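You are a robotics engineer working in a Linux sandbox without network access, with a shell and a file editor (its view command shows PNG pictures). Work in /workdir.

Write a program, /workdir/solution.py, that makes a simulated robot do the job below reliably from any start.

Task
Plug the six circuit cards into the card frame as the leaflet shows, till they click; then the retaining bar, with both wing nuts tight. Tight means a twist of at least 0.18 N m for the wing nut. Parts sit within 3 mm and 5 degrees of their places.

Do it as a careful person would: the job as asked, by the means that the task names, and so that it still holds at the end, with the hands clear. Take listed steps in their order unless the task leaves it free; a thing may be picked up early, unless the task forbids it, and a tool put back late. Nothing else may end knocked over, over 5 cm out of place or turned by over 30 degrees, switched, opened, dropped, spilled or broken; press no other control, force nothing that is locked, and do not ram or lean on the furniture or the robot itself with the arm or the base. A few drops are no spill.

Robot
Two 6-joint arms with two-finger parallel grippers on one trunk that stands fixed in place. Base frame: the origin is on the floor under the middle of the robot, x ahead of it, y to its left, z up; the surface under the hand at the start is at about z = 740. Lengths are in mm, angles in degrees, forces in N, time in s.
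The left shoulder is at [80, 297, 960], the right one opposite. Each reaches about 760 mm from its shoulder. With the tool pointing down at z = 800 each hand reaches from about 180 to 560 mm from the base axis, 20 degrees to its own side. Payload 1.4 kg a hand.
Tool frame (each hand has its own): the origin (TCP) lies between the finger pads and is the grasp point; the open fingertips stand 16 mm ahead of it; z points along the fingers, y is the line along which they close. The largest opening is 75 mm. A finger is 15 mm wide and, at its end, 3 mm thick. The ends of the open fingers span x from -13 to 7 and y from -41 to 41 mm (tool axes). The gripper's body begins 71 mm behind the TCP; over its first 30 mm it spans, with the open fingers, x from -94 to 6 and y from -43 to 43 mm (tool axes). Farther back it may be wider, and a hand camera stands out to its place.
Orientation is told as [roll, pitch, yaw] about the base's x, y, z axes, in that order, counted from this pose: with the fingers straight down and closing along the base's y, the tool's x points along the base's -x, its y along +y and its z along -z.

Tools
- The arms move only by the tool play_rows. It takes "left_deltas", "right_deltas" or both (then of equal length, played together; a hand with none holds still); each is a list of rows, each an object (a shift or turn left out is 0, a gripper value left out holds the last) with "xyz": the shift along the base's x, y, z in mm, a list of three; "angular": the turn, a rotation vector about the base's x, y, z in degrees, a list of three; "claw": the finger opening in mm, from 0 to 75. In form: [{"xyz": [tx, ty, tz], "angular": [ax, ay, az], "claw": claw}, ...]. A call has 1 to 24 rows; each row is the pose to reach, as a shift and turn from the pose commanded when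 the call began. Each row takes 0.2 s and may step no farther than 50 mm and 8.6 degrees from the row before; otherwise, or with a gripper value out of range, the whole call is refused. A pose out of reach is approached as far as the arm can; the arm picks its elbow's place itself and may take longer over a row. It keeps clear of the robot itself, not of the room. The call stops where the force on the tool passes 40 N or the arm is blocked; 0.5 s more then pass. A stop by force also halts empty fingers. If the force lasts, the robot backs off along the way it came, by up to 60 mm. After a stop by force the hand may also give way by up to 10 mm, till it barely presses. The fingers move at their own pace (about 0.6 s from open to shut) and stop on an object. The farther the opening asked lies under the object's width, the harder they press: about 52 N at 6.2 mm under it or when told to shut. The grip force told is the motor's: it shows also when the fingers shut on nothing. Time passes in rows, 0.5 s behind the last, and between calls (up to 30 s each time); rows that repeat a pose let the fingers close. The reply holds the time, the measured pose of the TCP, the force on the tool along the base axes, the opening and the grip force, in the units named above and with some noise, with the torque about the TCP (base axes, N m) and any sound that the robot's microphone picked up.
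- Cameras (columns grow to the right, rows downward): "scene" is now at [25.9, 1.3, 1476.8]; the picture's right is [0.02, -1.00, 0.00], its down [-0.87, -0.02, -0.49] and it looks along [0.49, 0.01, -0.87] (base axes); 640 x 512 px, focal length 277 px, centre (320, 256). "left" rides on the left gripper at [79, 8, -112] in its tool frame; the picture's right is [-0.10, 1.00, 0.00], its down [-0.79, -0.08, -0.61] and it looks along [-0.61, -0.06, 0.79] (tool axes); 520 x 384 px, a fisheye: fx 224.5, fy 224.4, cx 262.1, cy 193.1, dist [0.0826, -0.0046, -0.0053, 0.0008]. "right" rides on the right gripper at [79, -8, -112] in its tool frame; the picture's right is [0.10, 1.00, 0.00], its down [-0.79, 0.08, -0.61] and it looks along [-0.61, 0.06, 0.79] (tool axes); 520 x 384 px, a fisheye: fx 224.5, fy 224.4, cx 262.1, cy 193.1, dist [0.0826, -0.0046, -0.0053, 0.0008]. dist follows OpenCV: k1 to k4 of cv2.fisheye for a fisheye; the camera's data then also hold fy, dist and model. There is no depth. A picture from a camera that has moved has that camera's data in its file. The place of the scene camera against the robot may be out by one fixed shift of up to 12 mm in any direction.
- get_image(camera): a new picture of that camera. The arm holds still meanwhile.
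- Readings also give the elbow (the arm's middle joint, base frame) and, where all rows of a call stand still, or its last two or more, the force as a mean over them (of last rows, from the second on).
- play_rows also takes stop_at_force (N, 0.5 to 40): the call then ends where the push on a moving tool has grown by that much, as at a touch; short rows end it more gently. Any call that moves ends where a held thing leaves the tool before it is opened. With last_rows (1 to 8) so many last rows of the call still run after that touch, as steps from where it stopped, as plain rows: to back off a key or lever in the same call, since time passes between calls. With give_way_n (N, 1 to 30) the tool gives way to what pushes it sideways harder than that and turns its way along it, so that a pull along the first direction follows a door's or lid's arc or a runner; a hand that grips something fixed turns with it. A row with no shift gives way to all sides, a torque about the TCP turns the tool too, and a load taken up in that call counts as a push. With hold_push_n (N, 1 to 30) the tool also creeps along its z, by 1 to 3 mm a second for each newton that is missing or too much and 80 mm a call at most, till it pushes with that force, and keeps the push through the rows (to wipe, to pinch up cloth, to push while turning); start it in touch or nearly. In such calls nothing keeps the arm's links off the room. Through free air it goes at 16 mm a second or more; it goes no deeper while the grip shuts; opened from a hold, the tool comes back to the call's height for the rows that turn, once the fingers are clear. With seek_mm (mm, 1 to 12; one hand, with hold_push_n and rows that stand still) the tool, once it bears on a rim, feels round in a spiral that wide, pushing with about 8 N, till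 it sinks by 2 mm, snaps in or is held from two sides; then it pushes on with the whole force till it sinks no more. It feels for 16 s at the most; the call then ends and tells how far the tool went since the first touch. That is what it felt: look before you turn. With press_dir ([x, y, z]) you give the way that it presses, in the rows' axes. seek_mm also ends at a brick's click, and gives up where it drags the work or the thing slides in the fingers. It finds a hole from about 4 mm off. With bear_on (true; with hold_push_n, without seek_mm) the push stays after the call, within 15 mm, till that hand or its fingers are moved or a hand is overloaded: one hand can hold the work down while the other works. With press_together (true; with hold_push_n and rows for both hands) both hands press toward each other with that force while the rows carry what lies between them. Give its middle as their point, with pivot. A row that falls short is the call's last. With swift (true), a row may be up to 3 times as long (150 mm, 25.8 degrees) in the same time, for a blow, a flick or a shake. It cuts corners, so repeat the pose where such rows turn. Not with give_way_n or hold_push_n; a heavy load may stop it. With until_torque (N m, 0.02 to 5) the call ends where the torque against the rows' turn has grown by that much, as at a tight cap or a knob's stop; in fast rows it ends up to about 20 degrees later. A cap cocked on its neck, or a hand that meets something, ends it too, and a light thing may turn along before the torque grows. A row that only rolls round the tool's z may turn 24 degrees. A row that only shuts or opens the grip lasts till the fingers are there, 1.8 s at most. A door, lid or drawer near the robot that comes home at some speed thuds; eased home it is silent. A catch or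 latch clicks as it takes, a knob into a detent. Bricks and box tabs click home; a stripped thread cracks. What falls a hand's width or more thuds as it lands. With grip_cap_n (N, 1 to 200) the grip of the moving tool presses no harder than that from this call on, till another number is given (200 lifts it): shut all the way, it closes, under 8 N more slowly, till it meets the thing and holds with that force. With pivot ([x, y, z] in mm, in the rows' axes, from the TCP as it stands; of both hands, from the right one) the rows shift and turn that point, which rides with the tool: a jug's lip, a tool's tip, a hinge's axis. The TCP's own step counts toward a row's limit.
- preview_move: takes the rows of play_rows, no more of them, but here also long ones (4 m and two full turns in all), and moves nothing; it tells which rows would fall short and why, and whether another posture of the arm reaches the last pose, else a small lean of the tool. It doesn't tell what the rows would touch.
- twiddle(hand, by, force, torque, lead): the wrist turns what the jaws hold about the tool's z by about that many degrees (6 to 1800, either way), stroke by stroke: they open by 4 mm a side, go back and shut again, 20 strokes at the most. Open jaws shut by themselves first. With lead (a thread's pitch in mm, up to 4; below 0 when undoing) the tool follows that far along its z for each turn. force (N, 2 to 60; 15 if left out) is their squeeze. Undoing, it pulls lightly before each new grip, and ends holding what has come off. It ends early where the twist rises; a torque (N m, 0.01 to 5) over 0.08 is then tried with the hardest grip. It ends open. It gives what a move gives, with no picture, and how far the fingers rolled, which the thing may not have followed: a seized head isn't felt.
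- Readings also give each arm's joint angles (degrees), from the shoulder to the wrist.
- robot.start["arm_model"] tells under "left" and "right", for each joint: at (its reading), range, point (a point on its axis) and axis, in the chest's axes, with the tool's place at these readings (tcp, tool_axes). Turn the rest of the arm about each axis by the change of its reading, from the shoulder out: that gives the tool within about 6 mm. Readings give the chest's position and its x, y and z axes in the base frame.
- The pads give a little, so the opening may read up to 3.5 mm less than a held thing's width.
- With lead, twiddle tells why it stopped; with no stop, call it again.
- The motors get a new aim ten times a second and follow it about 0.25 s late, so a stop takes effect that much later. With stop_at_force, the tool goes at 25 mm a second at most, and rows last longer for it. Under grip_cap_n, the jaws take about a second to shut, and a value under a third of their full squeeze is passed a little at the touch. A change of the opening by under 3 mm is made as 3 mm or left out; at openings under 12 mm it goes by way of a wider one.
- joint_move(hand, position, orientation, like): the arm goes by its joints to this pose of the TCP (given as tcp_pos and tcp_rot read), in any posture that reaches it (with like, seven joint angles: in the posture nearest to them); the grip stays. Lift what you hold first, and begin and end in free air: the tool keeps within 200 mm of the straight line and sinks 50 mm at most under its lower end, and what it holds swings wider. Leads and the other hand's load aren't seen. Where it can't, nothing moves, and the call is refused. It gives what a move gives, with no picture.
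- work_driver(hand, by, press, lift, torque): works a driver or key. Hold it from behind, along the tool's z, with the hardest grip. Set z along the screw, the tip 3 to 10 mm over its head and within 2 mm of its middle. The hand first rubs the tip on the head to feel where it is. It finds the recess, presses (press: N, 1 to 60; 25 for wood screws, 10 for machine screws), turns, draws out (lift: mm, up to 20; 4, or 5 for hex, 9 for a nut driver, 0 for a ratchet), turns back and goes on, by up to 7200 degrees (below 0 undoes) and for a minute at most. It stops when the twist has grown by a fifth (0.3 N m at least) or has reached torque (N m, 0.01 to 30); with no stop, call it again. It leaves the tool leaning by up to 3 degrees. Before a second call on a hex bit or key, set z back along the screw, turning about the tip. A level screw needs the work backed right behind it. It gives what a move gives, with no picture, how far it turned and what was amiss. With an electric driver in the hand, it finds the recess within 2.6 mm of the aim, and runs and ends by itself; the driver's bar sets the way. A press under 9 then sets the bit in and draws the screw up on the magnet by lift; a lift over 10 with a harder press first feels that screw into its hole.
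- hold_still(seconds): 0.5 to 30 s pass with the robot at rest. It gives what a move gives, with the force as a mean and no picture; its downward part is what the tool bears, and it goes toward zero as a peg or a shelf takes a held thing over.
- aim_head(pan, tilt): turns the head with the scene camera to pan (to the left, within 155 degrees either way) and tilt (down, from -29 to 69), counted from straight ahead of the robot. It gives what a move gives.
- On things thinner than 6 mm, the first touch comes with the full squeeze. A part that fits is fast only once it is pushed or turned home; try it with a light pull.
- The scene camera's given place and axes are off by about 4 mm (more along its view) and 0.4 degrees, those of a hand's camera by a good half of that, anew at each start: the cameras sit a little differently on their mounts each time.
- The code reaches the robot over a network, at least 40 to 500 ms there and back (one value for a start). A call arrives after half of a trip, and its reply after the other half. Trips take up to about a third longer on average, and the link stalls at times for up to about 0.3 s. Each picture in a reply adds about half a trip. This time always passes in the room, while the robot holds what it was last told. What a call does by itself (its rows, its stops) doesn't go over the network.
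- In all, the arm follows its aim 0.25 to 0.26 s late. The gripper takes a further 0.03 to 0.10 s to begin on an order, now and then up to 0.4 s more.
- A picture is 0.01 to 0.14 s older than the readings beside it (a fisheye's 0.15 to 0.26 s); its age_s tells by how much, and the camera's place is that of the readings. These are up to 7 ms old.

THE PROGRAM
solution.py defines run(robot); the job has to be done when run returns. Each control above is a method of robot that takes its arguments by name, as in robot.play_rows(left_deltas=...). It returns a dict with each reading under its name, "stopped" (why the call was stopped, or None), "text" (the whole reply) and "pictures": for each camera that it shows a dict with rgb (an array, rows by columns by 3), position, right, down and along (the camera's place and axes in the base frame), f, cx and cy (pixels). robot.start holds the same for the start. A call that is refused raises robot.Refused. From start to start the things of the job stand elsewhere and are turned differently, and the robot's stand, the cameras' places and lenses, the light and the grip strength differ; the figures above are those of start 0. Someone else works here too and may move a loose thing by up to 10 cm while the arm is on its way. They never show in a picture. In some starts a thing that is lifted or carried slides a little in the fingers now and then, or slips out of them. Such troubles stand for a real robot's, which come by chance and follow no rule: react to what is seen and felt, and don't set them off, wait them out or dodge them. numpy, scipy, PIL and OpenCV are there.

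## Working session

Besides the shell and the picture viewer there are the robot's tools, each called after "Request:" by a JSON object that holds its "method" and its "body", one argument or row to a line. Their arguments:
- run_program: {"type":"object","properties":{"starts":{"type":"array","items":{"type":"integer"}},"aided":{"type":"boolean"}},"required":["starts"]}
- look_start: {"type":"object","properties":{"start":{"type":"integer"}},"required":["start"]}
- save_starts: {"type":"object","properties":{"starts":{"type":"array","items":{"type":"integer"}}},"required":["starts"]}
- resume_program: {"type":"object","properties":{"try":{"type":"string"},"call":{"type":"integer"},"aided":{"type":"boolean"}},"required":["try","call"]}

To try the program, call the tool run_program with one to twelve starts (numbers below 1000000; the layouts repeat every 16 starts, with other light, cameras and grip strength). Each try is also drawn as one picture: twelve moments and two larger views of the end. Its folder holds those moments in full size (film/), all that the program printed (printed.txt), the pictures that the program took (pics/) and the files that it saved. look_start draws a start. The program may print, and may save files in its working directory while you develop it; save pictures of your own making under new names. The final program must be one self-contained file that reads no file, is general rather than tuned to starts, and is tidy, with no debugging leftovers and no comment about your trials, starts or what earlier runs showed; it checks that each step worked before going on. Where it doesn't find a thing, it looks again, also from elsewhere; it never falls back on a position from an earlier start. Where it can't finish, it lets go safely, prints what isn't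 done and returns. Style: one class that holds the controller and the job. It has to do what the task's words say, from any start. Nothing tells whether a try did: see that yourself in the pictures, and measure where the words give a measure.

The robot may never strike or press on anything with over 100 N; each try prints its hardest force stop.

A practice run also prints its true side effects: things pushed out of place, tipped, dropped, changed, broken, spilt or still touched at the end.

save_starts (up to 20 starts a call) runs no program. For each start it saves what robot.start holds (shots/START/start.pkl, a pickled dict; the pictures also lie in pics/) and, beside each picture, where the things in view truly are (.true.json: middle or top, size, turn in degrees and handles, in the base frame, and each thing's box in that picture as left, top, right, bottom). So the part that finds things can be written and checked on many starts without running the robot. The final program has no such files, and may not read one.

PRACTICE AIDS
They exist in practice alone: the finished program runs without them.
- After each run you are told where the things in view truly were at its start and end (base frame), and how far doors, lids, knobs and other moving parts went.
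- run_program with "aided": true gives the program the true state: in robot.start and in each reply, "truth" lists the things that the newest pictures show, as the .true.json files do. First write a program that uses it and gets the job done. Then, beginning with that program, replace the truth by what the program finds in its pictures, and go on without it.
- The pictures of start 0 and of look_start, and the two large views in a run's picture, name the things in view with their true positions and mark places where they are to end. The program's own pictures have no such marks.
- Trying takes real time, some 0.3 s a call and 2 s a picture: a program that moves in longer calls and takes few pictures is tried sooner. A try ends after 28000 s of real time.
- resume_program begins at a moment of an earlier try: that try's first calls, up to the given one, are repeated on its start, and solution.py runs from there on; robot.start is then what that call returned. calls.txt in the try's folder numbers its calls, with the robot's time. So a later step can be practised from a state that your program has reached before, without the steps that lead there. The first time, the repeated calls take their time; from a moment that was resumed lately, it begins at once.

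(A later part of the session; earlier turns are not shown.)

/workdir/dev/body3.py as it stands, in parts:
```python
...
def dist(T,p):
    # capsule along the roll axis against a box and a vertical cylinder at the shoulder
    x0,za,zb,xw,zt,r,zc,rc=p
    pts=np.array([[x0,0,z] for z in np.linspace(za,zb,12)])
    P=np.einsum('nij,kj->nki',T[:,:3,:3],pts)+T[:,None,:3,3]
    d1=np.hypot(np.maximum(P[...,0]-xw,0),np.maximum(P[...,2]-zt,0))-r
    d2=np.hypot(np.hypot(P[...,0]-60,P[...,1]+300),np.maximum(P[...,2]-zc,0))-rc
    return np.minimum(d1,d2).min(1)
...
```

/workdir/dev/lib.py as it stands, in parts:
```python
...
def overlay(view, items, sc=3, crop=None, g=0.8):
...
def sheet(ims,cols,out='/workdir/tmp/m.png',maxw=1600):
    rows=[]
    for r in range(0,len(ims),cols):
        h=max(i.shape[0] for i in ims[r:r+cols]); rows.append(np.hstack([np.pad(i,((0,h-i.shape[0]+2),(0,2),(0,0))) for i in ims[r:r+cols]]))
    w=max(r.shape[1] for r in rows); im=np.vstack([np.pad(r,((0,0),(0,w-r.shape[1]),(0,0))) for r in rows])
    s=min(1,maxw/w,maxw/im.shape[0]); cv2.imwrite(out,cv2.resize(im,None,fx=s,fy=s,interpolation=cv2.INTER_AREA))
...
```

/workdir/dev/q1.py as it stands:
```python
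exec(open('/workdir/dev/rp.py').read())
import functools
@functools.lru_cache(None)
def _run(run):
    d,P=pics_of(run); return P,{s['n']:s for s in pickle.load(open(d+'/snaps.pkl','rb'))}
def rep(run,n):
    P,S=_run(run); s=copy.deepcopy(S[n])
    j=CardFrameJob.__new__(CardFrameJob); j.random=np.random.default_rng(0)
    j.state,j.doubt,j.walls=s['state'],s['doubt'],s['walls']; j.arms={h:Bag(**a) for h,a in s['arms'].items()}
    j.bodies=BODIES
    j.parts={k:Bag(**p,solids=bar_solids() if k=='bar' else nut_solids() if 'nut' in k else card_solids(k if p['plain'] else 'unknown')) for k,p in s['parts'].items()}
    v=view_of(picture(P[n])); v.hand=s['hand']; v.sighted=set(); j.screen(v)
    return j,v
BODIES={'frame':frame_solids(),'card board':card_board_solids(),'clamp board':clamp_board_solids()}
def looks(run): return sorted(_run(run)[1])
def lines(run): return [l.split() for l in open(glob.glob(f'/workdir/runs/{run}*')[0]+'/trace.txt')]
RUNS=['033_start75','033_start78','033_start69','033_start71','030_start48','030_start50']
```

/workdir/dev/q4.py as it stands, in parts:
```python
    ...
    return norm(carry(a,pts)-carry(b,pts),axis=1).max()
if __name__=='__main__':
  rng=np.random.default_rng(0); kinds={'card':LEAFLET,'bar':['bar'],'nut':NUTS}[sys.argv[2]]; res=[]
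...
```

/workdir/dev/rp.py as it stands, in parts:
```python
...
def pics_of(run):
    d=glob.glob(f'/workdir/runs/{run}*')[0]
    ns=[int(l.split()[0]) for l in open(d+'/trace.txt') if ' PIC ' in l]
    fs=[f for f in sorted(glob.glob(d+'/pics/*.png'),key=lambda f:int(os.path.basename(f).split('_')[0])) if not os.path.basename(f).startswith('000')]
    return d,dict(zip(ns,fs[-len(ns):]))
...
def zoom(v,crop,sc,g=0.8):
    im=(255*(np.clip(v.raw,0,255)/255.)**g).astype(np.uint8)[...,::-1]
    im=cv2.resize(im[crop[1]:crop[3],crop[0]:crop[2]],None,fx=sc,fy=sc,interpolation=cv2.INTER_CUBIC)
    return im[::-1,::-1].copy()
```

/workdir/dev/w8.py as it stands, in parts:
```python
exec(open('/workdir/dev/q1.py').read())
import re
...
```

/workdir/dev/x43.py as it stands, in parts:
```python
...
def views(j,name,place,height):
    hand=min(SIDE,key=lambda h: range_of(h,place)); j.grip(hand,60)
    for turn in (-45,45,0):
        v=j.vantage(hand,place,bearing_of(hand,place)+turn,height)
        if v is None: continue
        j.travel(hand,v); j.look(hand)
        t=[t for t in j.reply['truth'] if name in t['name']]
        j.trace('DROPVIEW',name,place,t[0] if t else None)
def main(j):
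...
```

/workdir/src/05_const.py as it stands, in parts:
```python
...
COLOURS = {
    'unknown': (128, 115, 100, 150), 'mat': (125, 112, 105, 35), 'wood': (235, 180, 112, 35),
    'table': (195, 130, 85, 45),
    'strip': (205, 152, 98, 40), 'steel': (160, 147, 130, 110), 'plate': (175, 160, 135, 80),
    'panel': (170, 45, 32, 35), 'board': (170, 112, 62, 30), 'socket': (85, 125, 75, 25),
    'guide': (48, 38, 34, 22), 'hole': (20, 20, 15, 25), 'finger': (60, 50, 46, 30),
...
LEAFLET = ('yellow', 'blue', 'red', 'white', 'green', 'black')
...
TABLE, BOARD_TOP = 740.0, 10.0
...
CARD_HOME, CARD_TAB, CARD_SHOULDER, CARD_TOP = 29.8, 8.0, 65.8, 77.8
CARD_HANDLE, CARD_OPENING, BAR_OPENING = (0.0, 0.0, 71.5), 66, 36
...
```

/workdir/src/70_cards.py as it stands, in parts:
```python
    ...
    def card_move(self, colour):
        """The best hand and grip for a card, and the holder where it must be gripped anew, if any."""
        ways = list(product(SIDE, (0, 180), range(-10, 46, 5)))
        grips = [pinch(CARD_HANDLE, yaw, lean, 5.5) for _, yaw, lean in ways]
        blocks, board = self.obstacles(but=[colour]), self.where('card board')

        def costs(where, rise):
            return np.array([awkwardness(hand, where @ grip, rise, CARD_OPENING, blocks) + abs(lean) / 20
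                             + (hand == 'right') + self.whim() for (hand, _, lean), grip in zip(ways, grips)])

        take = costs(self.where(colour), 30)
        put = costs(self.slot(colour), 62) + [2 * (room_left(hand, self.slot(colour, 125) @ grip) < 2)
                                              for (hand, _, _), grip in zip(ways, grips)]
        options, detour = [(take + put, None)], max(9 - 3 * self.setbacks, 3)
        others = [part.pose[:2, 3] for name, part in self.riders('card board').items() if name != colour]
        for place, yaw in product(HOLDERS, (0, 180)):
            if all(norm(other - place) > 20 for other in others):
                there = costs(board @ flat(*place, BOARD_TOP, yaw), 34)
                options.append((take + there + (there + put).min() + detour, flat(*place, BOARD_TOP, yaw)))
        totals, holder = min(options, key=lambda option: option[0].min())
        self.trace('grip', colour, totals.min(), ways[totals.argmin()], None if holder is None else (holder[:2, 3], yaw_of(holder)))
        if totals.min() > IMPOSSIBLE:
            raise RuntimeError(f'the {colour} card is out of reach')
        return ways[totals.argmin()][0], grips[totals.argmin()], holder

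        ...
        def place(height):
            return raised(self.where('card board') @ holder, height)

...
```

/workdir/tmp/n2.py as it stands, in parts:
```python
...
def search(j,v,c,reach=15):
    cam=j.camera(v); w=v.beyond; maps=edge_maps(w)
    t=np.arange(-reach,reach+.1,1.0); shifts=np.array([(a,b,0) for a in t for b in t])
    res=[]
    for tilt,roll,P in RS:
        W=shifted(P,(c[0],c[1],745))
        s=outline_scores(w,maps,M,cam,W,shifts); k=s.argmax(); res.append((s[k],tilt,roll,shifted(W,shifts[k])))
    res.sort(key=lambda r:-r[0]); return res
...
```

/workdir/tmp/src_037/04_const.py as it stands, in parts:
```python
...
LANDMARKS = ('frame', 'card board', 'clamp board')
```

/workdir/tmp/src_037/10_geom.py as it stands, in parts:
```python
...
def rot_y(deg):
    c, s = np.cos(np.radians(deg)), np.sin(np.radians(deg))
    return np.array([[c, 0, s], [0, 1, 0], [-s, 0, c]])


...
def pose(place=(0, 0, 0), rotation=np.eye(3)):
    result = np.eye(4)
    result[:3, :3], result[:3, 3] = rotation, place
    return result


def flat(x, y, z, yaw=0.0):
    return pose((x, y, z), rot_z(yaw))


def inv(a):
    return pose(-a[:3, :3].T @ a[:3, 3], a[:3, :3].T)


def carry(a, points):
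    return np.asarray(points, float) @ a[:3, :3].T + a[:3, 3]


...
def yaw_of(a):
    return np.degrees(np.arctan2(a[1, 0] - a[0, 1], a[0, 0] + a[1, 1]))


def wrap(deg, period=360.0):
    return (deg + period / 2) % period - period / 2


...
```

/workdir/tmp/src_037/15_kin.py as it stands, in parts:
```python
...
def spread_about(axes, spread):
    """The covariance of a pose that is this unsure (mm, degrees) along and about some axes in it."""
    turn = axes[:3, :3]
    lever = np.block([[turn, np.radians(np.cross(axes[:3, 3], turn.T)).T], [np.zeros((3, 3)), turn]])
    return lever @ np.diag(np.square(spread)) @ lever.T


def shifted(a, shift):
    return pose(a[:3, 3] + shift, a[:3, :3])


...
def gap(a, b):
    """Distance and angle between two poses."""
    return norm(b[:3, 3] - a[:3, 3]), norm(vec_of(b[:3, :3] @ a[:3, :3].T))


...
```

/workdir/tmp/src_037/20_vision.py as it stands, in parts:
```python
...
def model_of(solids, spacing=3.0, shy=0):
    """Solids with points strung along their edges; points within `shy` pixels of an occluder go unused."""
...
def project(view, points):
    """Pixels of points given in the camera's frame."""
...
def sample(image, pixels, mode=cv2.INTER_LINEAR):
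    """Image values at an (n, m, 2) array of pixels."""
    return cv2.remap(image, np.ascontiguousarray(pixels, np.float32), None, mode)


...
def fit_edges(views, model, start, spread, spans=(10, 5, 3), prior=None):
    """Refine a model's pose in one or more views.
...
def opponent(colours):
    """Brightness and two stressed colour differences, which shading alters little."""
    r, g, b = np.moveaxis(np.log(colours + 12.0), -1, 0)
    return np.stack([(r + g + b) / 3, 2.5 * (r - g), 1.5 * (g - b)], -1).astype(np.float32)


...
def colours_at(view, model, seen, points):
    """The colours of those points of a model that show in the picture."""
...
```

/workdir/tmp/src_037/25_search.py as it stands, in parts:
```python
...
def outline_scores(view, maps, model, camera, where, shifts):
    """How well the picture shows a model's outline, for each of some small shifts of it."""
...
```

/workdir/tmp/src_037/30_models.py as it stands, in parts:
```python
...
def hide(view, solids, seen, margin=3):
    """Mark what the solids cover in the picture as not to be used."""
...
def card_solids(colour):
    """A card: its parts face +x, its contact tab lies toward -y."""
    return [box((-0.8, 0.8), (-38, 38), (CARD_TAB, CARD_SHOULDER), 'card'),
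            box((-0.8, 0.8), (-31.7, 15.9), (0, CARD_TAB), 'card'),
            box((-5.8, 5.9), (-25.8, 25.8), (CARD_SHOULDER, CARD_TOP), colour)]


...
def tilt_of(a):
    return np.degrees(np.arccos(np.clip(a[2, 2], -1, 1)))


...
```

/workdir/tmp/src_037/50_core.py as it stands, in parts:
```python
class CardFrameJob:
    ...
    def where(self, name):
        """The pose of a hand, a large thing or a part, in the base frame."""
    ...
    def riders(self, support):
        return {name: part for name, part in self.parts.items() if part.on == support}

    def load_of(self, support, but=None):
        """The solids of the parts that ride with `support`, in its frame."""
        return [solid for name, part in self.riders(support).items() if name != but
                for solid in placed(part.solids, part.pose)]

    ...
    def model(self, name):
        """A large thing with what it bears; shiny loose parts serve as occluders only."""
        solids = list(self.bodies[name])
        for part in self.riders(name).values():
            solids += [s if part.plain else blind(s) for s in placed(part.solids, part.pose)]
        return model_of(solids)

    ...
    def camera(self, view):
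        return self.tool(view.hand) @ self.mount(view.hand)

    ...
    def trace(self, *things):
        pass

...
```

```bash
cd /workdir && grep -h "DROPVIEW\|ERR\|Error" runs/039_start16/trace.txt | head -3 | cut -c1-420; cat > dev/d1.py <<'E'
exec(open('/workdir/dev/q1.py').read())
import ast,re
def drops():
    out={}
    for d in sorted(glob.glob('/workdir/runs/039*')):
        for l in open(d+'/trace.txt'):
            if 'DROPVIEW' in l:
                w=l.split(); place=np.array(re.search(r'\[(.*?)\]',l).group(1).split(),float)
                t=ast.literal_eval(l[l.index(']')+1:].strip())
                e=out.setdefault((os.path.basename(d),w[3]),Bag(ns=[],place=place,truth=None)); e.ns.append(int(w[0])); e.truth=t or e.truth
    return out
if __name__=='__main__' and len(sys.argv)>1 and sys.argv[1]=='show':
    ims=[]
    for (run,name),e in drops().items():
        t=e.truth; print(run,name,e.ns,e.place.round(),t and (t['centre'],t.get('yaw'),t.get('tilt')))
        if t and (name=='bar' and t['centre'][2]!=765 or name!='bar' and t['centre'][2]<788):
            j,v=rep(run,e.ns[0]); p=project(v,carry(inv(j.camera(v)),t['centre'])).astype(int); r=80
            x,y=np.clip(p[0],r,520-r),np.clip(p[1],r,384-r)
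            im=zoom(v,(x-r,y-r,x+r,y+r),1.6); cv2.putText(im,run[9:]+name,(3,14),0,0.5,(255,255,255),1); ims.append(im)
    sheet(ims,6)
E
python3 dev/d1.py show
```

```text
32 70s DROPVIEW yellow [424.6 298.03 770. ] {'name': 'yellow circuit card', 'centre': [413.0, 287.0, 774.0], 'size': [15.0, 76.0, 78.0], 'yaw': 92.0, 'tilt': 95, 'foot_top_z': [763.0, 785.0]}
34 74s DROPVIEW yellow [424.6 298.03 770. ] {'name': 'yellow circuit card', 'centre': [413.0, 287.0, 774.0], 'size': [15.0, 76.0, 78.0], 'yaw': 92.0, 'tilt': 95, 'foot_top_z': [763.0, 785.0]}
36 77s DROPVIEW yellow [424.6 298.03 770. ] {'name': 'yellow circuit card', 'centre': [413.0, 287.0, 774.0], 'size': [15.0, 76.0, 78.0], 'yaw': 92.0, 'tilt': 95, 'foot_top_z': [763.0, 785.0]}
039_start0 blue [35, 37, 39] [307. 234. 770.] ([304.0, 189.0, 749.0], 105.0, 94)
039_start0 white [53, 55, 57] [304. 339. 770.] ([300.0, 336.0, 789.0], -88.0, 4)
039_start0 red [72, 74, 76] [425. 240. 770.] ([420.0, 247.0, 789.0], 92.0, 4)
039_start0 green [90, 92, 94] [419. 202. 770.] ([558.0, 178.0, 779.0], -101.0, 180)
039_start0 bar [111, 113, 115] [ 412. -166.  760.] ([410.0, -157.0, 751.0], -10.0, 21)
039_start1 white [32, 34, 36] [346. 369. 770.] ([348.0, 363.0, 789.0], -91.0, 2)
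039_start1 yellow [50, 52, 54] [467. 318. 770.] ([468.0, 314.0, 789.0], -91.0, 4)
039_start1 green [68, 70, 72] [465. 367. 770.] ([465.0, 360.0, 789.0], -91.0, 4)
039_start1 black [87, 89, 91] [390. 215. 770.] ([144.0, 138.0, 53.0], -149.0, 90)Traceback (most recent call last):
  File "/workdir/dev/d1.py", line 17, in <module>
    j,v=rep(run,e.ns[0]); p=project(v,carry(inv(j.camera(v)),t['centre'])).astype(int); r=80
        ~~~^^^^^^^^^^^^^
  File "<string>", line 7, in rep
KeyError: 87
```

View /workdir/tmp/m.png

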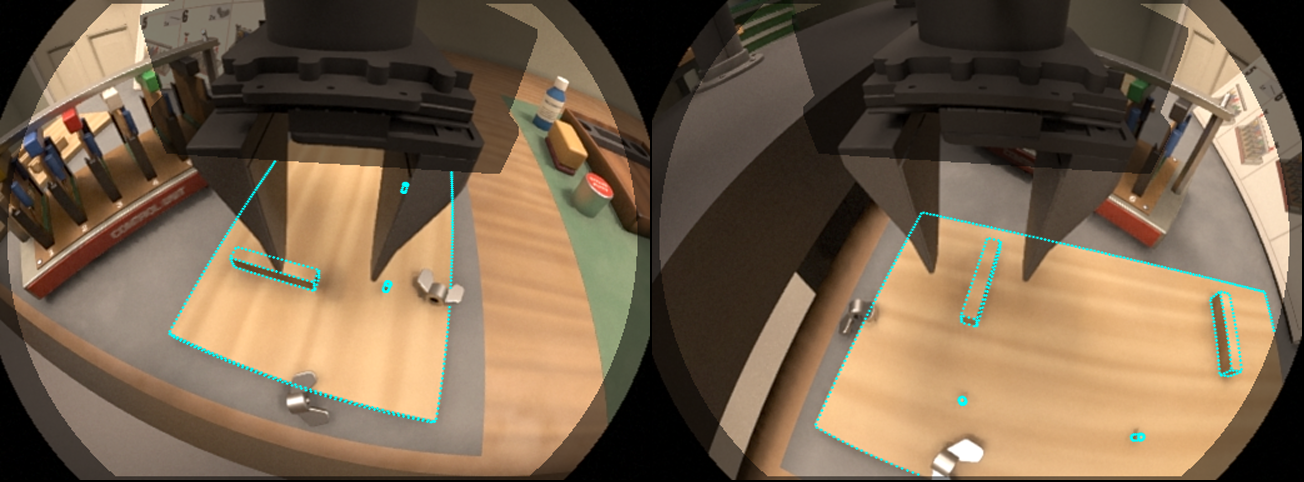

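```bash
cd /workdir && grep -n "PIC\|DROPV" runs/039_start1/trace.txt | tail -22 | cut -c1-80; ls runs/039_start1/pics | wc -l; grep -c PIC runs/039_start1/trace.txt; tail -3 runs/039_start1/trace.txt | cut -c1-200; ls -la runs/039_start1/snaps.pkl; ls runs/039_start1/pics | head -80 | tr '\n' ' '
```

```text
142:70 171s DROPVIEW green [464.82 366.8 770. ] {'name': 'green circuit card', '
144:72 175s PIC left
147:72 175s DROPVIEW green [464.82 366.8 770. ] {'name': 'green circuit card', '
150:75 181s PIC left
157:78 189s PIC left
165:81 194s PIC left
176:87 211s PIC left
180:87 211s DROPVIEW black [390.19 215.08 770. ] {'name': 'black circuit card', 
182:89 216s PIC left
186:89 216s DROPVIEW black [390.19 215.08 770. ] {'name': 'black circuit card', 
188:91 220s PIC left
191:91 220s DROPVIEW black [390.19 215.08 770. ] {'name': 'black circuit card', 
194:93 226s PIC left
200:96 232s PIC left
205:98 236s PIC left
212:101 241s PIC left
222:110 269s PIC right
228:110 269s DROPVIEW bar [430.42 -15.78 760. ] {'name': 'retaining bar', 'centr
230:112 274s PIC right
235:112 274s DROPVIEW bar [430.42 -15.78 760. ] {'name': 'retaining bar', 'centr
237:114 278s PIC right
242:114 278s DROPVIEW bar [430.42 -15.78 760. ] {'name': 'retaining bar', 'centr
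78
36
114 278s TRUTH black circuit card (140.0, 136.0, 53.0, -153.0, 90)
114 278s DROPVIEW bar [430.42 -15.78 760. ] {'name': 'retaining bar', 'centre': [430.0, -21.0, 743.0], 'size': [256.0, 18.0, 7.0], 'yaw': -2.0, 'tilt': 0, 'foot_top_z': [740.0, 747.0]}
114 278s END wall 325 cpu 11
-rw-r--r-- 1 agent agent 1057368 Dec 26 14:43 runs/039_start1/snaps.pkl
000_left.json 000_left.png 000_right.json 000_right.png 000_scene.json 000_scene.png 005_scene.json 005_scene.png 009_right.json 009_right.png 016_left.json 016_left.png 019_left.json 019_left.png 023_left.json 023_left.png 028_left.json 028_left.png 031_left.json 031_left.png 035_left.json 035_left.png 043_left.json 043_left.png 046_left.json 046_left.png 048_left.json 048_left.png 052_left.json 052_left.png 055_left.json 055_left.png 059_left.json 059_left.png 067_left.json 067_left.png 069_left.json 069_left.png 072_left.json 072_left.png 075_left.json 075_left.png 078_left.json 078_left.png 082_left.json 082_left.png 089_left.json 089_left.png 092_left.json 092_left.png 094_left.json 094_left.png 098_left.json 098_left.png 101_left.json 101_left.png 105_left.json 105_left.png 112_left.json 112_left.png 115_left.json 115_left.png 117_left.json 117_left.png 119_left.json 119_left.png 123_left.json 123_left.png 125_left.json 125_left.png 129_left.json 129_left.png 139_right.json 139_right.png 142_right.json 142_right.png 144_right.json 144_right.png 
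```

```bash
cd /workdir && sed -i "s#d=glob.glob(f'/workdir/runs/{run}\*')\[0\]#d=sorted(glob.glob(f'/workdir/runs/{run}*'))[0]#" dev/rp.py && sed -i "s#glob.glob(f'/workdir/runs/{run}\*')\[0\]#sorted(glob.glob(f'/workdir/runs/{run}*'))[0]#" dev/q1.py && python3 dev/d1.py show
```

```text
039_start0 blue [35, 37, 39] [307. 234. 770.] ([304.0, 189.0, 749.0], 105.0, 94)
039_start0 white [53, 55, 57] [304. 339. 770.] ([300.0, 336.0, 789.0], -88.0, 4)
039_start0 red [72, 74, 76] [425. 240. 770.] ([420.0, 247.0, 789.0], 92.0, 4)
039_start0 green [90, 92, 94] [419. 202. 770.] ([558.0, 178.0, 779.0], -101.0, 180)
039_start0 bar [111, 113, 115] [ 412. -166.  760.] ([410.0, -157.0, 751.0], -10.0, 21)
039_start1 white [32, 34, 36] [346. 369. 770.] ([348.0, 363.0, 789.0], -91.0, 2)
039_start1 yellow [50, 52, 54] [467. 318. 770.] ([468.0, 314.0, 789.0], -91.0, 4)
039_start1 green [68, 70, 72] [465. 367. 770.] ([465.0, 360.0, 789.0], -91.0, 4)
039_start1 black [87, 89, 91] [390. 215. 770.] ([144.0, 138.0, 53.0], -149.0, 90)
039_start1 bar [110, 112, 114] [430. -16. 760.] ([430.0, -21.0, 743.0], -2.0, 0)
039_start16 yellow [32, 34, 36] [425. 298. 770.] ([413.0, 287.0, 774.0], 92.0, 95)
039_start16 white [52, 54, 56] [304. 346. 770.] ([284.0, 329.0, 773.0], 92.0, 94)
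039_start16 blue [70, 72, 74] [305. 247. 770.] ([291.0, 155.0, 745.0], -79.0, 85)
039_start16 black [90, 92, 94] [343. 207. 770.] ([337.0, 170.0, 767.0], -92.0, 59)
039_start16 bar [113, 115, 117] [409. -27. 760.] ([395.0, -21.0, 791.0], -2.0, 77)
039_start2 black [32, 34, 36] [397. 285. 770.] ([401.0, 280.0, 789.0], -91.0, 1)
039_start2 yellow [50, 52, 54] [518. 285. 770.] ([529.0, 274.0, 774.0], 89.0, 95)
039_start2 red [68, 70, 72] [520. 241. 770.] ([526.0, 207.0, 763.0], -91.0, 115)
039_start2 bar [100, 102, 104] [ 463. -210.  760.] ([458.0, -215.0, 765.0], -5.0, 0)
039_start25 white [32, 34, 36] [412. 388. 770.] ([408.0, 365.0, 770.0], -92.0, 76)
039_start25 blue [50, 52, 54] [407. 276. 770.] ([394.0, 242.0, 758.0], 88.0, 109)
039_start25 yellow [82, 84, 86] [530. 335. 770.] ([523.0, 316.0, 778.0], 88.0, 129)
039_start25 black [102, 104, 106] [432. 249. 770.] ([539.0, 212.0, 780.0], -85.0, 152)
039_start25 bar [133, 135, 137] [ 507. -122.  760.] ([499.0, -127.0, 765.0], -1.0, 0)
039_start28 black [32, 34, 36] [290. 149. 770.] ([291.0, 120.0, 788.0], -92.0, 9)
039_start28 blue [55, 57, 59] [295. 114. 770.] ([301.0, 59.0, 749.0], 87.0, 93)
039_start28 yellow [73, 75, 77] [407. 142. 770.] ([435.0, 154.0, 769.0], -92.0, 85)
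039_start28 green [91, 93, 95] [376.  19. 770.] ([384.0, 28.0, 745.0], -92.0, 85)
039_start28 bar [114, 116, 118] [ 371. -268.  760.] ([389.0, -230.0, 743.0], -4.0, 180)
039_start4 black [32, 34, 36] [414. 227. 770.] ([409.0, 218.0, 774.0], 89.0, 94)
039_start4 red [55, 57, 59] [531. 165. 770.] ([528.0, 173.0, 789.0], 89.0, 3)
039_start4 blue [73, 75, 77] [410. 165. 770.] ([398.0, 147.0, 762.0], 92.0, 117)
039_start4 white [92, 94, 96] [410. 174. 770.] ([395.0, 134.0, 772.0], -97.0, 89)
039_start4 bar [115, 117, 119] [ 468. -247.  760.] ([473.0, -239.0, 765.0], 3.0, 0)
039_start6 red [31, 33, 35] [422. 187. 770.] ([414.0, 192.0, 789.0], 88.0, 4)
039_start6 blue [55, 57, 59] [301. 185. 770.] ([288.0, 145.0, 761.0], -92.0, 72)
039_start6 black [75, 77, 79] [303. 235. 770.] ([279.0, 203.0, 773.0], 101.0, 90)
039_start6 green [95, 97, 99] [418. 176. 770.] ([499.0, 96.0, 747.0], -122.0, 90)
039_start6 bar [116, 118, 120] [ 368. -283.  760.] ([359.0, -281.0, 765.0], 6.0, 0)
```

View /workdir/tmp/m.png

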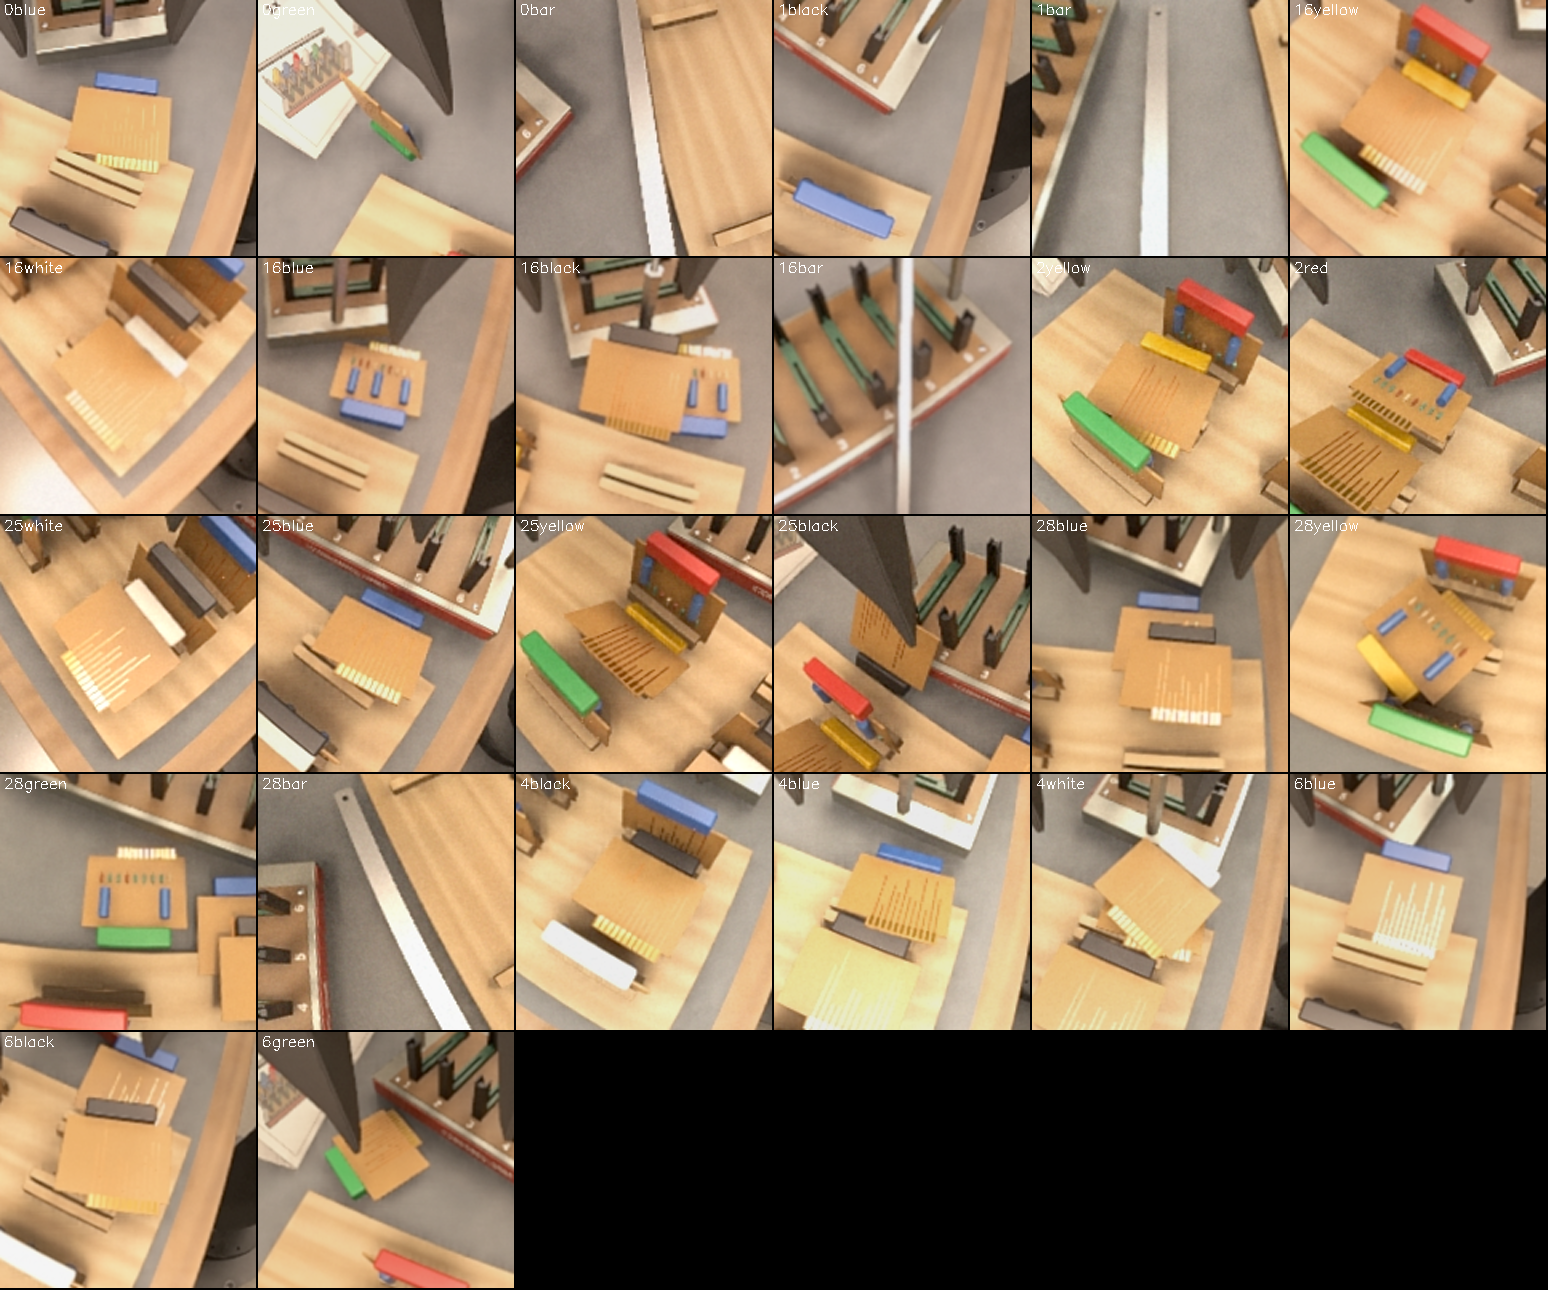

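```bash
cd /workdir && cat > dev/d2.py <<'E'
exec(open('/workdir/dev/d1.py').read())
S={c:[] for c in LEAFLET+('wood','mat')}
for (run,name),e in drops().items():
    for n in e.ns[:2]:
        j,v=rep(run,n); m=j.model('card board'); seen=inv(j.camera(v))@j.where('card board')
        if norm(seen[:3,3])>330: continue
        for c,p in j.riders('card board').items():
            cs=colours_at(v.beyond,m,seen,carry(p.pose,[(x,y,CARD_TOP) for x in (-2,2) for y in range(-18,19,6)]))
            if len(cs)>6: S[c].append(opponent(np.median(cs,0)))
        cs=colours_at(v.beyond,m,seen,list(product(range(-70,71,10),(-140,-35,90,130),[10])))
        if len(cs)>6: S['wood'].append(opponent(np.median(cs,0)))
        cs=colours_at(v.beyond,m,seen,list(product((-100,100),range(-100,100,10),[0])))
        if len(cs)>6: S['mat'].append(opponent(np.median(cs,0)))
for c,a in S.items(): print(c,len(a),opponent(np.array(COLOURS[c][:3])),*np.percentile(a,[5,50,95],axis=0))
print(opponent(np.array(COLOURS['card'][:3])))
E
python3 dev/d2.py
```

```text
yellow 34 [5.02 0.53 1.84] [ 4.64 -0.    0.44] [5.27 0.14 1.03] [5.39 0.88 2.41]
blue 20 [ 4.91 -0.67 -0.7 ] [ 5.01 -0.66 -0.54] [ 5.09 -0.38 -0.45] [ 5.25 -0.09 -0.35]
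red 36 [4.57 3.16 0.24] [4.31 1.82 0.21] [4.74 2.61 0.35] [4.98 3.   0.57]
white 20 [5.51 0.1  0.12] [ 5.49 -0.06 -0.01] [5.53 0.   0.  ] [5.6  0.02 0.03]
green 44 [ 4.64 -2.08  1.15] [ 4.53 -1.74  0.75] [ 4.89 -1.58  1.03] [ 5.13 -0.78  1.09]
black 24 [4.31 0.33 0.04] [4.62 0.34 0.14] [4.79 0.38 0.2 ] [5.22 0.5  0.24]
wood 62 [5.2  0.63 0.66] [5.07 0.2  0.47] [5.25 0.56 0.55] [5.33 0.71 0.63]
mat 62 [4.83 0.25 0.09] [4.75 0.17 0.13] [5.   0.27 0.22] [5.12 0.88 0.59]
[4.98 0.98 1.  ]
```

```bash
cd /workdir && cat > dev/d3.py <<'E'
exec(open('/workdir/dev/d1.py').read())
def tints(colour):
    lit = np.array(COLOURS[colour][:3], float)
    return opponent(np.array([lit * (0.66, 0.54, 0.43), lit * (0.83, 0.77, 0.7), lit, np.minimum(lit + 45, 255)]))
def likeness(image, colour):
    looks = opponent(image)[..., None, :]
    own, other = (norm(looks - t, axis=-1).min(-1) for t in (tints(colour), np.vstack([tints(c) for c in ('card', 'wood', 'mat')])))
    return (other**2 / (own**2 + other**2 + 0.02)).astype(np.float32)
def handle_places(views, colour, middle, half=140):
    ticks = np.arange(-half, half + 1, 2.0)
    grid = np.stack(np.broadcast_arrays(ticks[:, None], ticks[None, :], 0.0), -1)
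    maps = [likeness(view.image, colour) * view.free for view, _ in views]
    peaks = []
    for height, yaw in product(range(6, 91, 7), range(0, 180, 12)):
        points = carry(flat(*middle[:2], middle[2]+height, yaw), grid); score = 0
        for (view, camera), m in zip(views, maps):
            plan = sample(m, project(view, carry(inv(camera), points)))
            core = cv2.blur(plan, (23, 5)); end=cv2.blur(plan,(4,5))
            around = np.max([np.roll(core, 7, 0), np.roll(core, -7, 0), np.roll(end, 17, 1), np.roll(end, -17, 1)],0)
            score = score + np.sqrt(np.maximum(core - 0.7*around,0))
        best = (score == cv2.dilate(score, np.ones((15, 15)))) & (score > 0.3)
        peaks += [(s, flat(*p, yaw)) for s, p in zip(score[best].tolist(), points[best])]
    out=[]
    for s,p in sorted(peaks,key=lambda p:-p[0]):
        if all(norm(p[:3,3]-q[:3,3])>20 for _,q in out): out.append((s,p))
        if len(out)==10: break
    return out
def getviews(run,e):
    views=[]
    for n in e.ns[:2]:
        j,v=rep(run,n); cam=j.camera(v); bare=Bag(**{**vars(v.beyond),'free':v.beyond.free.copy()})
        for name in LANDMARKS: hide(bare,j.load_of(name),inv(cam)@j.where(name),0)
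        views.append((bare,cam))
    return j,views
def gauge(run,j):
    import re
    t=[l for l in open(f'/workdir/runs/{run}/trace.txt')]
    return 0
if __name__=='__main__' and sys.argv[1:]==['h']:
  ims=[]
  for (run,name),e in drops().items():
    t=e.truth
    if name=='bar' or not t or t['centre'][2]<700: continue
    j,views=getviews(run,e); t0=time.time()
    ps=handle_places(views,name,np.r_[e.place[:2],TABLE])
    c=np.array(t['centre'])
    ok=[abs(norm(p[:3,3]-c)-33)<13 and abs(wrap(yaw_of(p)-t['yaw'],180))<20 and abs(p[2,3]-c[2]-33*np.cos(np.radians(t['tilt'])))<12 for s,p in ps]
    print(run,name,t['tilt'],ok.index(True) if True in ok else None,[round(s,2) for s,_ in ps[:6]],'%.1f'%(time.time()-t0))
E
python3 dev/d3.py h
```

```text
039_start0 blue 94 0 [1.79, 1.66, 1.23, 1.22, 1.18, 1.15] 0.9
039_start0 white 4 0 [1.58, 1.41, 1.15, 1.11, 1.11, 1.09] 0.9
039_start0 red 4 0 [1.67, 1.44, 1.12, 1.07, 1.05, 0.92] 0.9
039_start0 green 180 0 [1.06, 1.05, 0.83, 0.83, 0.81, 0.79] 0.8
039_start1 white 2 0 [1.55, 1.46, 1.04, 1.03, 1.02, 1.01] 0.9
039_start1 yellow 4 0 [0.92, 0.79, 0.76, 0.67, 0.65, 0.61] 0.9
039_start1 green 4 0 [1.87, 1.5, 1.1, 1.08, 1.04, 0.97] 0.8
039_start16 yellow 95 0 [1.23, 1.17, 0.96, 0.88, 0.86, 0.76] 0.8
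039_start16 white 94 0 [1.2, 1.16, 1.11, 1.07, 1.06, 1.06] 0.9
039_start16 blue 85 0 [1.48, 1.34, 1.02, 0.95, 0.94, 0.9] 0.8
039_start16 black 59 None [1.34, 1.28, 1.24, 1.21, 1.2, 1.2] 0.8
039_start2 black 1 None [1.22, 1.21, 1.17, 1.16, 1.15, 1.14] 0.9
039_start2 yellow 95 0 [1.67, 1.15, 1.04, 1.02, 1.01, 0.83] 0.8
039_start2 red 115 0 [1.9, 1.23, 1.21, 1.13, 1.09, 1.07] 0.8
039_start25 white 76 2 [1.29, 1.27, 1.12, 1.11, 1.1, 1.07] 0.9
039_start25 blue 109 1 [1.71, 1.69, 1.34, 1.28, 1.18, 1.16] 0.8
039_start25 yellow 129 0 [1.7, 1.19, 1.12, 1.1, 1.05, 0.96] 0.8
039_start25 black 152 1 [1.45, 1.38, 1.35, 1.34, 1.26, 1.21] 0.9
039_start28 black 9 None [1.27, 1.25, 1.23, 1.22, 1.21, 1.21] 0.8
039_start28 blue 93 None [1.4, 1.37, 1.2, 1.05, 0.98, 0.97] 0.8
039_start28 yellow 85 3 [1.59, 1.51, 1.41, 1.19, 1.17, 1.07] 0.8
039_start28 green 85 0 [1.94, 1.86, 1.53, 1.23, 1.17, 1.17] 0.8
039_start4 black 94 3 [1.12, 1.04, 0.99, 0.96, 0.91, 0.91] 0.8
039_start4 red 3 0 [1.9, 1.2, 1.15, 0.96, 0.95, 0.93] 0.8
039_start4 blue 117 0 [1.87, 1.78, 1.41, 1.15, 1.1, 1.06] 0.8
039_start4 white 89 None [1.39, 1.34, 1.32, 1.31, 1.27, 1.27] 0.9
039_start6 red 4 0 [1.84, 1.52, 1.14, 1.1, 1.08, 1.04] 0.8
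039_start6 blue 72 0 [1.48, 1.35, 1.34, 1.18, 1.17, 1.11] 0.8
039_start6 black 90 None [1.3, 1.19, 1.18, 1.17, 1.14, 1.13] 0.8
039_start6 green 90 0 [1.92, 1.72, 1.72, 1.18, 1.09, 1.04] 0.8
```

```bash
cd /workdir && cat > dev/d4.py <<'E'
exec(open('/workdir/dev/d1.py').read())
def tints(colour):
    lit = np.array(COLOURS[colour][:3], float)
    return opponent(np.array([lit * (0.66, 0.54, 0.43), lit * (0.83, 0.77, 0.7), lit, np.minimum(lit + 45, 255)]))
def likeness(view, colour):
    looks = opponent(view.image)[..., None, :]
    own, other = (norm(looks - np.vstack([tints(c) for c in colours]), axis=-1).min(-1)
                  for colours in ([colour], {'card', 'wood', 'mat'} - {colour}))
    return np.float32(view.free * other ** 2 / (own ** 2 + other ** 2 + 0.02))
def seen_in(views, maps, points):
    return [sample(m, project(view, carry(inv(camera), points))) for (view, camera), m in zip(views, maps)]
def handle_places(views, maps, middle):
    ticks = np.arange(-140, 141, 2.0)
    grid = np.stack(np.broadcast_arrays(ticks[:, None], ticks[None, :], 0.0), -1)
    peaks = []
    for height, yaw in product(range(6, 91, 7), range(0, 180, 12)):
        points, score = carry(flat(*middle[:2], middle[2]+height, yaw), grid), 0
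        for plan in seen_in(views, maps, points):
            core, end = cv2.blur(plan, (23, 5)), cv2.blur(plan, (4, 5))
            around = np.max([np.roll(core, 7, 0), np.roll(core, -7, 0), np.roll(end, 17, 1), np.roll(end, -17, 1)], 0)
            score = score + np.sqrt(np.maximum(core - 0.7 * around, 0)) / len(views)
        best = (score == cv2.dilate(score, np.ones((9, 9)))) & (score > 0.25)
        peaks += [(s, flat(*p, yaw)) for s, p in zip(score[best].tolist(), points[best])]
    return sorted(peaks,key=lambda p:-p[0])
def plain_edges(view):
    down, across = np.gradient(np.log(cv2.GaussianBlur(view.image, (0, 0), 0.8) + 15), axis=(0, 1))
    maps=[]
    for angle in np.arange(8) * np.pi / 8:
        c, s = np.cos(angle), np.sin(angle)
        slope = np.maximum(norm(c * across + s * down, axis=2) - 0.7 * norm(c * down - s * across, axis=2), 0).astype(np.float32)
        maps.append(cv2.dilate(slope ** 2 / (slope ** 2 + 0.06 ** 2),np.ones((3,3)))*view.free)
    return np.array(maps)
def find_card(views, colour, middle, dbg=None):
    model=model_of(card_solids(colour),2.0)
    own, body = ([likeness(view, c) for view, _ in views] for c in (colour,'card'))
    peaks=handle_places(views, own, middle)[:1500]
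    inner=np.array(list(product([0],(-32,-16,0,16,32),(14,30,46,60))),float)
    outer=np.array([(0,y,z) for y in (-44,44) for z in (14,30,46,60)]+[(0,y,73) for y in (-33,33)]+[(0,y,-6) for y in (-25,0,25)],float)
    swings=np.array([pose(rotation=rot_y(s))@pose(-np.array(CARD_HANDLE)) for s in range(0,360,12)])
    poses=np.array([p for _,p in peaks])[:,None]@swings
    base=np.repeat([s for s,_ in peaks],len(swings)); poses=poses.reshape(-1,4,4)
    ok=poses[:,2,3]>middle[2]-6; poses,base=poses[ok][:30000],base[ok][:30000]
    pts=np.einsum('nij,kj->nki',poses[:,:3,:3],np.vstack([inner,outer]))+poses[:,None,:3,3]
    b=np.mean(seen_in(views,body,pts),0); colourscore=base+b[:,:20].mean(1)-0.7*b[:,20:].mean(1)
    order=np.argsort(-colourscore); chosen=[]
    maps=[plain_edges(v) for v,_ in views]; shifts=np.array(list(product((-3,0,3),repeat=3)),float); trials=[]
    for k in order[:400]:
        s=np.mean([outline_scores(v,m,model,c,poses[k],shifts) for (v,c),m in zip(views,maps)],0)
        trials.append((colourscore[k]+2*s.max(),colourscore[k],shifted(poses[k],shifts[s.argmax()])))
    fits=[]
    for s,cs,w in sorted(trials,key=lambda t:-t[0]):
        if any(gap(w,f[3])[0]<8 and gap(w,f[3])[1]<15 for f in fits): continue
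        spread=spread_about(pose(CARD_HANDLE),[5,5,5,10,12,10])
        f=max((fit_edges([(v,inv(c)) for v,c in views],model,w@flat(0,0,0,flip),spread,(8,4,3)) for flip in (0,180)),key=lambda f:f.quality)
        fits.append((cs,s,f,w))
        if len(fits)==8: break
    return sorted(fits,key=lambda f:-(f[0]+2*f[2].quality))
def getviews(run,e):
    views=[]
    for n in e.ns[:2]:
        j,v=rep(run,n); cam=j.camera(v); bare=Bag(**{**vars(v.beyond),'free':v.beyond.free.copy()})
        for name in LANDMARKS: hide(bare,j.load_of(name),inv(cam)@j.where(name),0)
        views.append((bare,cam))
    return j,views
if sys.argv[1:2]==['h']:
  ims=[]
  for (run,name),e in drops().items():
    t=e.truth
    if name=='bar' or not t: continue
    j,views=getviews(run,e); t0=time.time()
    fits=find_card(views,name,np.r_[e.place[:2],TABLE]); cs,s,f,w=fits[0]
    print(run,name,t['tilt'],'col %.2f s %.2f q %.2f n %d tilt %.0f'%(cs,s,f.quality,f.count,tilt_of(f.pose)),(carry(f.pose,(0,0,39))-t['centre']).round(),'%.0f'%wrap(yaw_of(flat(0,0,0,np.degrees(np.arctan2(-f.pose[0,1],f.pose[1,1]))))-t['yaw'],180),'%.1f'%(time.time()-t0),flush=True)
    v,c=views[0]; p=project(v,carry(inv(c)@f.pose,(0,0,39))).astype(int); r=75; x,y=np.clip(p[0],r,520-r),np.clip(p[1],r,384-r)
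    im=overlay(v,[(model_of(card_solids(name),2.0),inv(c)@f.pose)],1.7,(x-r,y-r,x+r,y+r)); cv2.putText(im,run[9:]+name,(3,14),0,0.5,(255,255,255),1); ims.append(im)
  sheet(ims,6)
E
python3 dev/d4.py h
```

```text
039_start0 blue 94 col 1.07 s 2.39 q 0.81 n 499 tilt 98 [ 5. -2.  2.] 1 2.8
039_start0 white 4 col 0.84 s 2.42 q 0.82 n 359 tilt 3 [ 6. -2. -2.] -1 2.8
039_start0 red 4 col 1.04 s 2.47 q 0.76 n 440 tilt 4 [ 5. -6.  1.] -0 2.5
039_start0 green 180 col 0.63 s 2.03 q 0.78 n 366 tilt 180 [ 6. -3. -0.] -1 2.4
039_start1 white 2 col 0.88 s 2.02 q 0.68 n 423 tilt 8 [-3.  8.  0.] -0 2.7
039_start1 yellow 4 col 0.52 s 1.82 q 0.75 n 424 tilt 9 [-0.  1. -0.] -0 2.5
039_start1 green 4 col 1.12 s 2.43 q 0.71 n 441 tilt 4 [-1.  5.  3.] -0 2.7
039_start1 black 90 col 0.72 s 2.12 q 0.72 n 360 tilt 163 [344. -39. 755.] -40 3.0
039_start16 yellow 95 col 0.76 s 1.77 q 0.66 n 391 tilt 97 [ 5. -0.  1.] 3 2.5
039_start16 white 94 col 0.72 s 1.54 q 0.65 n 353 tilt 100 [ 5. -1.  4.] -0 2.9
039_start16 blue 85 col 0.95 s 2.23 q 0.66 n 459 tilt 84 [ 6. -3. -2.] 0 2.8
039_start16 black 59 col 0.73 s 2.16 q 0.57 n 516 tilt 112 [  61. -105.   32.] -71 2.9
039_start2 black 1 col 0.71 s 2.07 q 0.79 n 320 tilt 149 [  45. -136.  -12.] 48 2.8
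039_start2 yellow 95 col 1.03 s 2.10 q 0.77 n 384 tilt 93 [-2.  5.  3.] 12 2.5
039_start2 red 115 col 1.15 s 2.44 q 0.80 n 491 tilt 117 [-2.  5.  0.] -0 2.8
039_start25 white 76 col 0.75 s 1.68 q 0.78 n 354 tilt 74 [5. 5. 0.] 0 2.8
039_start25 blue 109 col 1.04 s 2.59 q 0.81 n 455 tilt 111 [5. 4. 2.] 10 2.9
039_start25 yellow 129 col 1.14 s 2.36 q 0.78 n 466 tilt 131 [5. 5. 2.] 1 2.7
039_start25 black 152 col 0.95 s 2.39 q 0.78 n 392 tilt 153 [6. 6. 1.] -3 2.9
039_start28 black 9 col 0.68 s 1.96 q 0.54 n 355 tilt 168 [  -5. -139.   28.] 57 2.9
039_start28 blue 93 col 0.75 s 1.87 q 0.62 n 468 tilt 76 [-4. -1. -5.] -2 2.8
039_start28 yellow 85 col 1.01 s 2.05 q 0.75 n 489 tilt 84 [-4. -5. -2.] -30 2.7
039_start28 green 85 col 1.12 s 2.60 q 0.74 n 490 tilt 80 [-7. -5. -1.] -1 2.8
039_start4 black 94 col 0.61 s 1.71 q 0.59 n 406 tilt 101 [  33. -164.  -12.] -12 2.9
039_start4 red 3 col 1.13 s 2.64 q 0.72 n 468 tilt 3 [ 3. -9.  0.] -1 2.7
039_start4 blue 117 col 1.23 s 2.35 q 0.79 n 430 tilt 118 [ 2. -7.  1.] -0 2.9
039_start4 white 89 col 0.77 s 1.99 q 0.75 n 460 tilt 81 [ 2. -5.  2.] -20 2.9
039_start6 red 4 col 1.10 s 2.32 q 0.71 n 436 tilt 5 [ 8. -2.  1.] -0 2.7
039_start6 blue 72 col 0.81 s 2.14 q 0.73 n 470 tilt 71 [ 8.  2. -0.] 0 2.8
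039_start6 black 90 col 0.68 s 2.08 q 0.63 n 303 tilt 153 [  72. -120.   88.] 59 2.9
039_start6 green 90 col 1.20 s 2.87 q 0.79 n 506 tilt 90 [ 9. -3. -1.] -0 2.7
```

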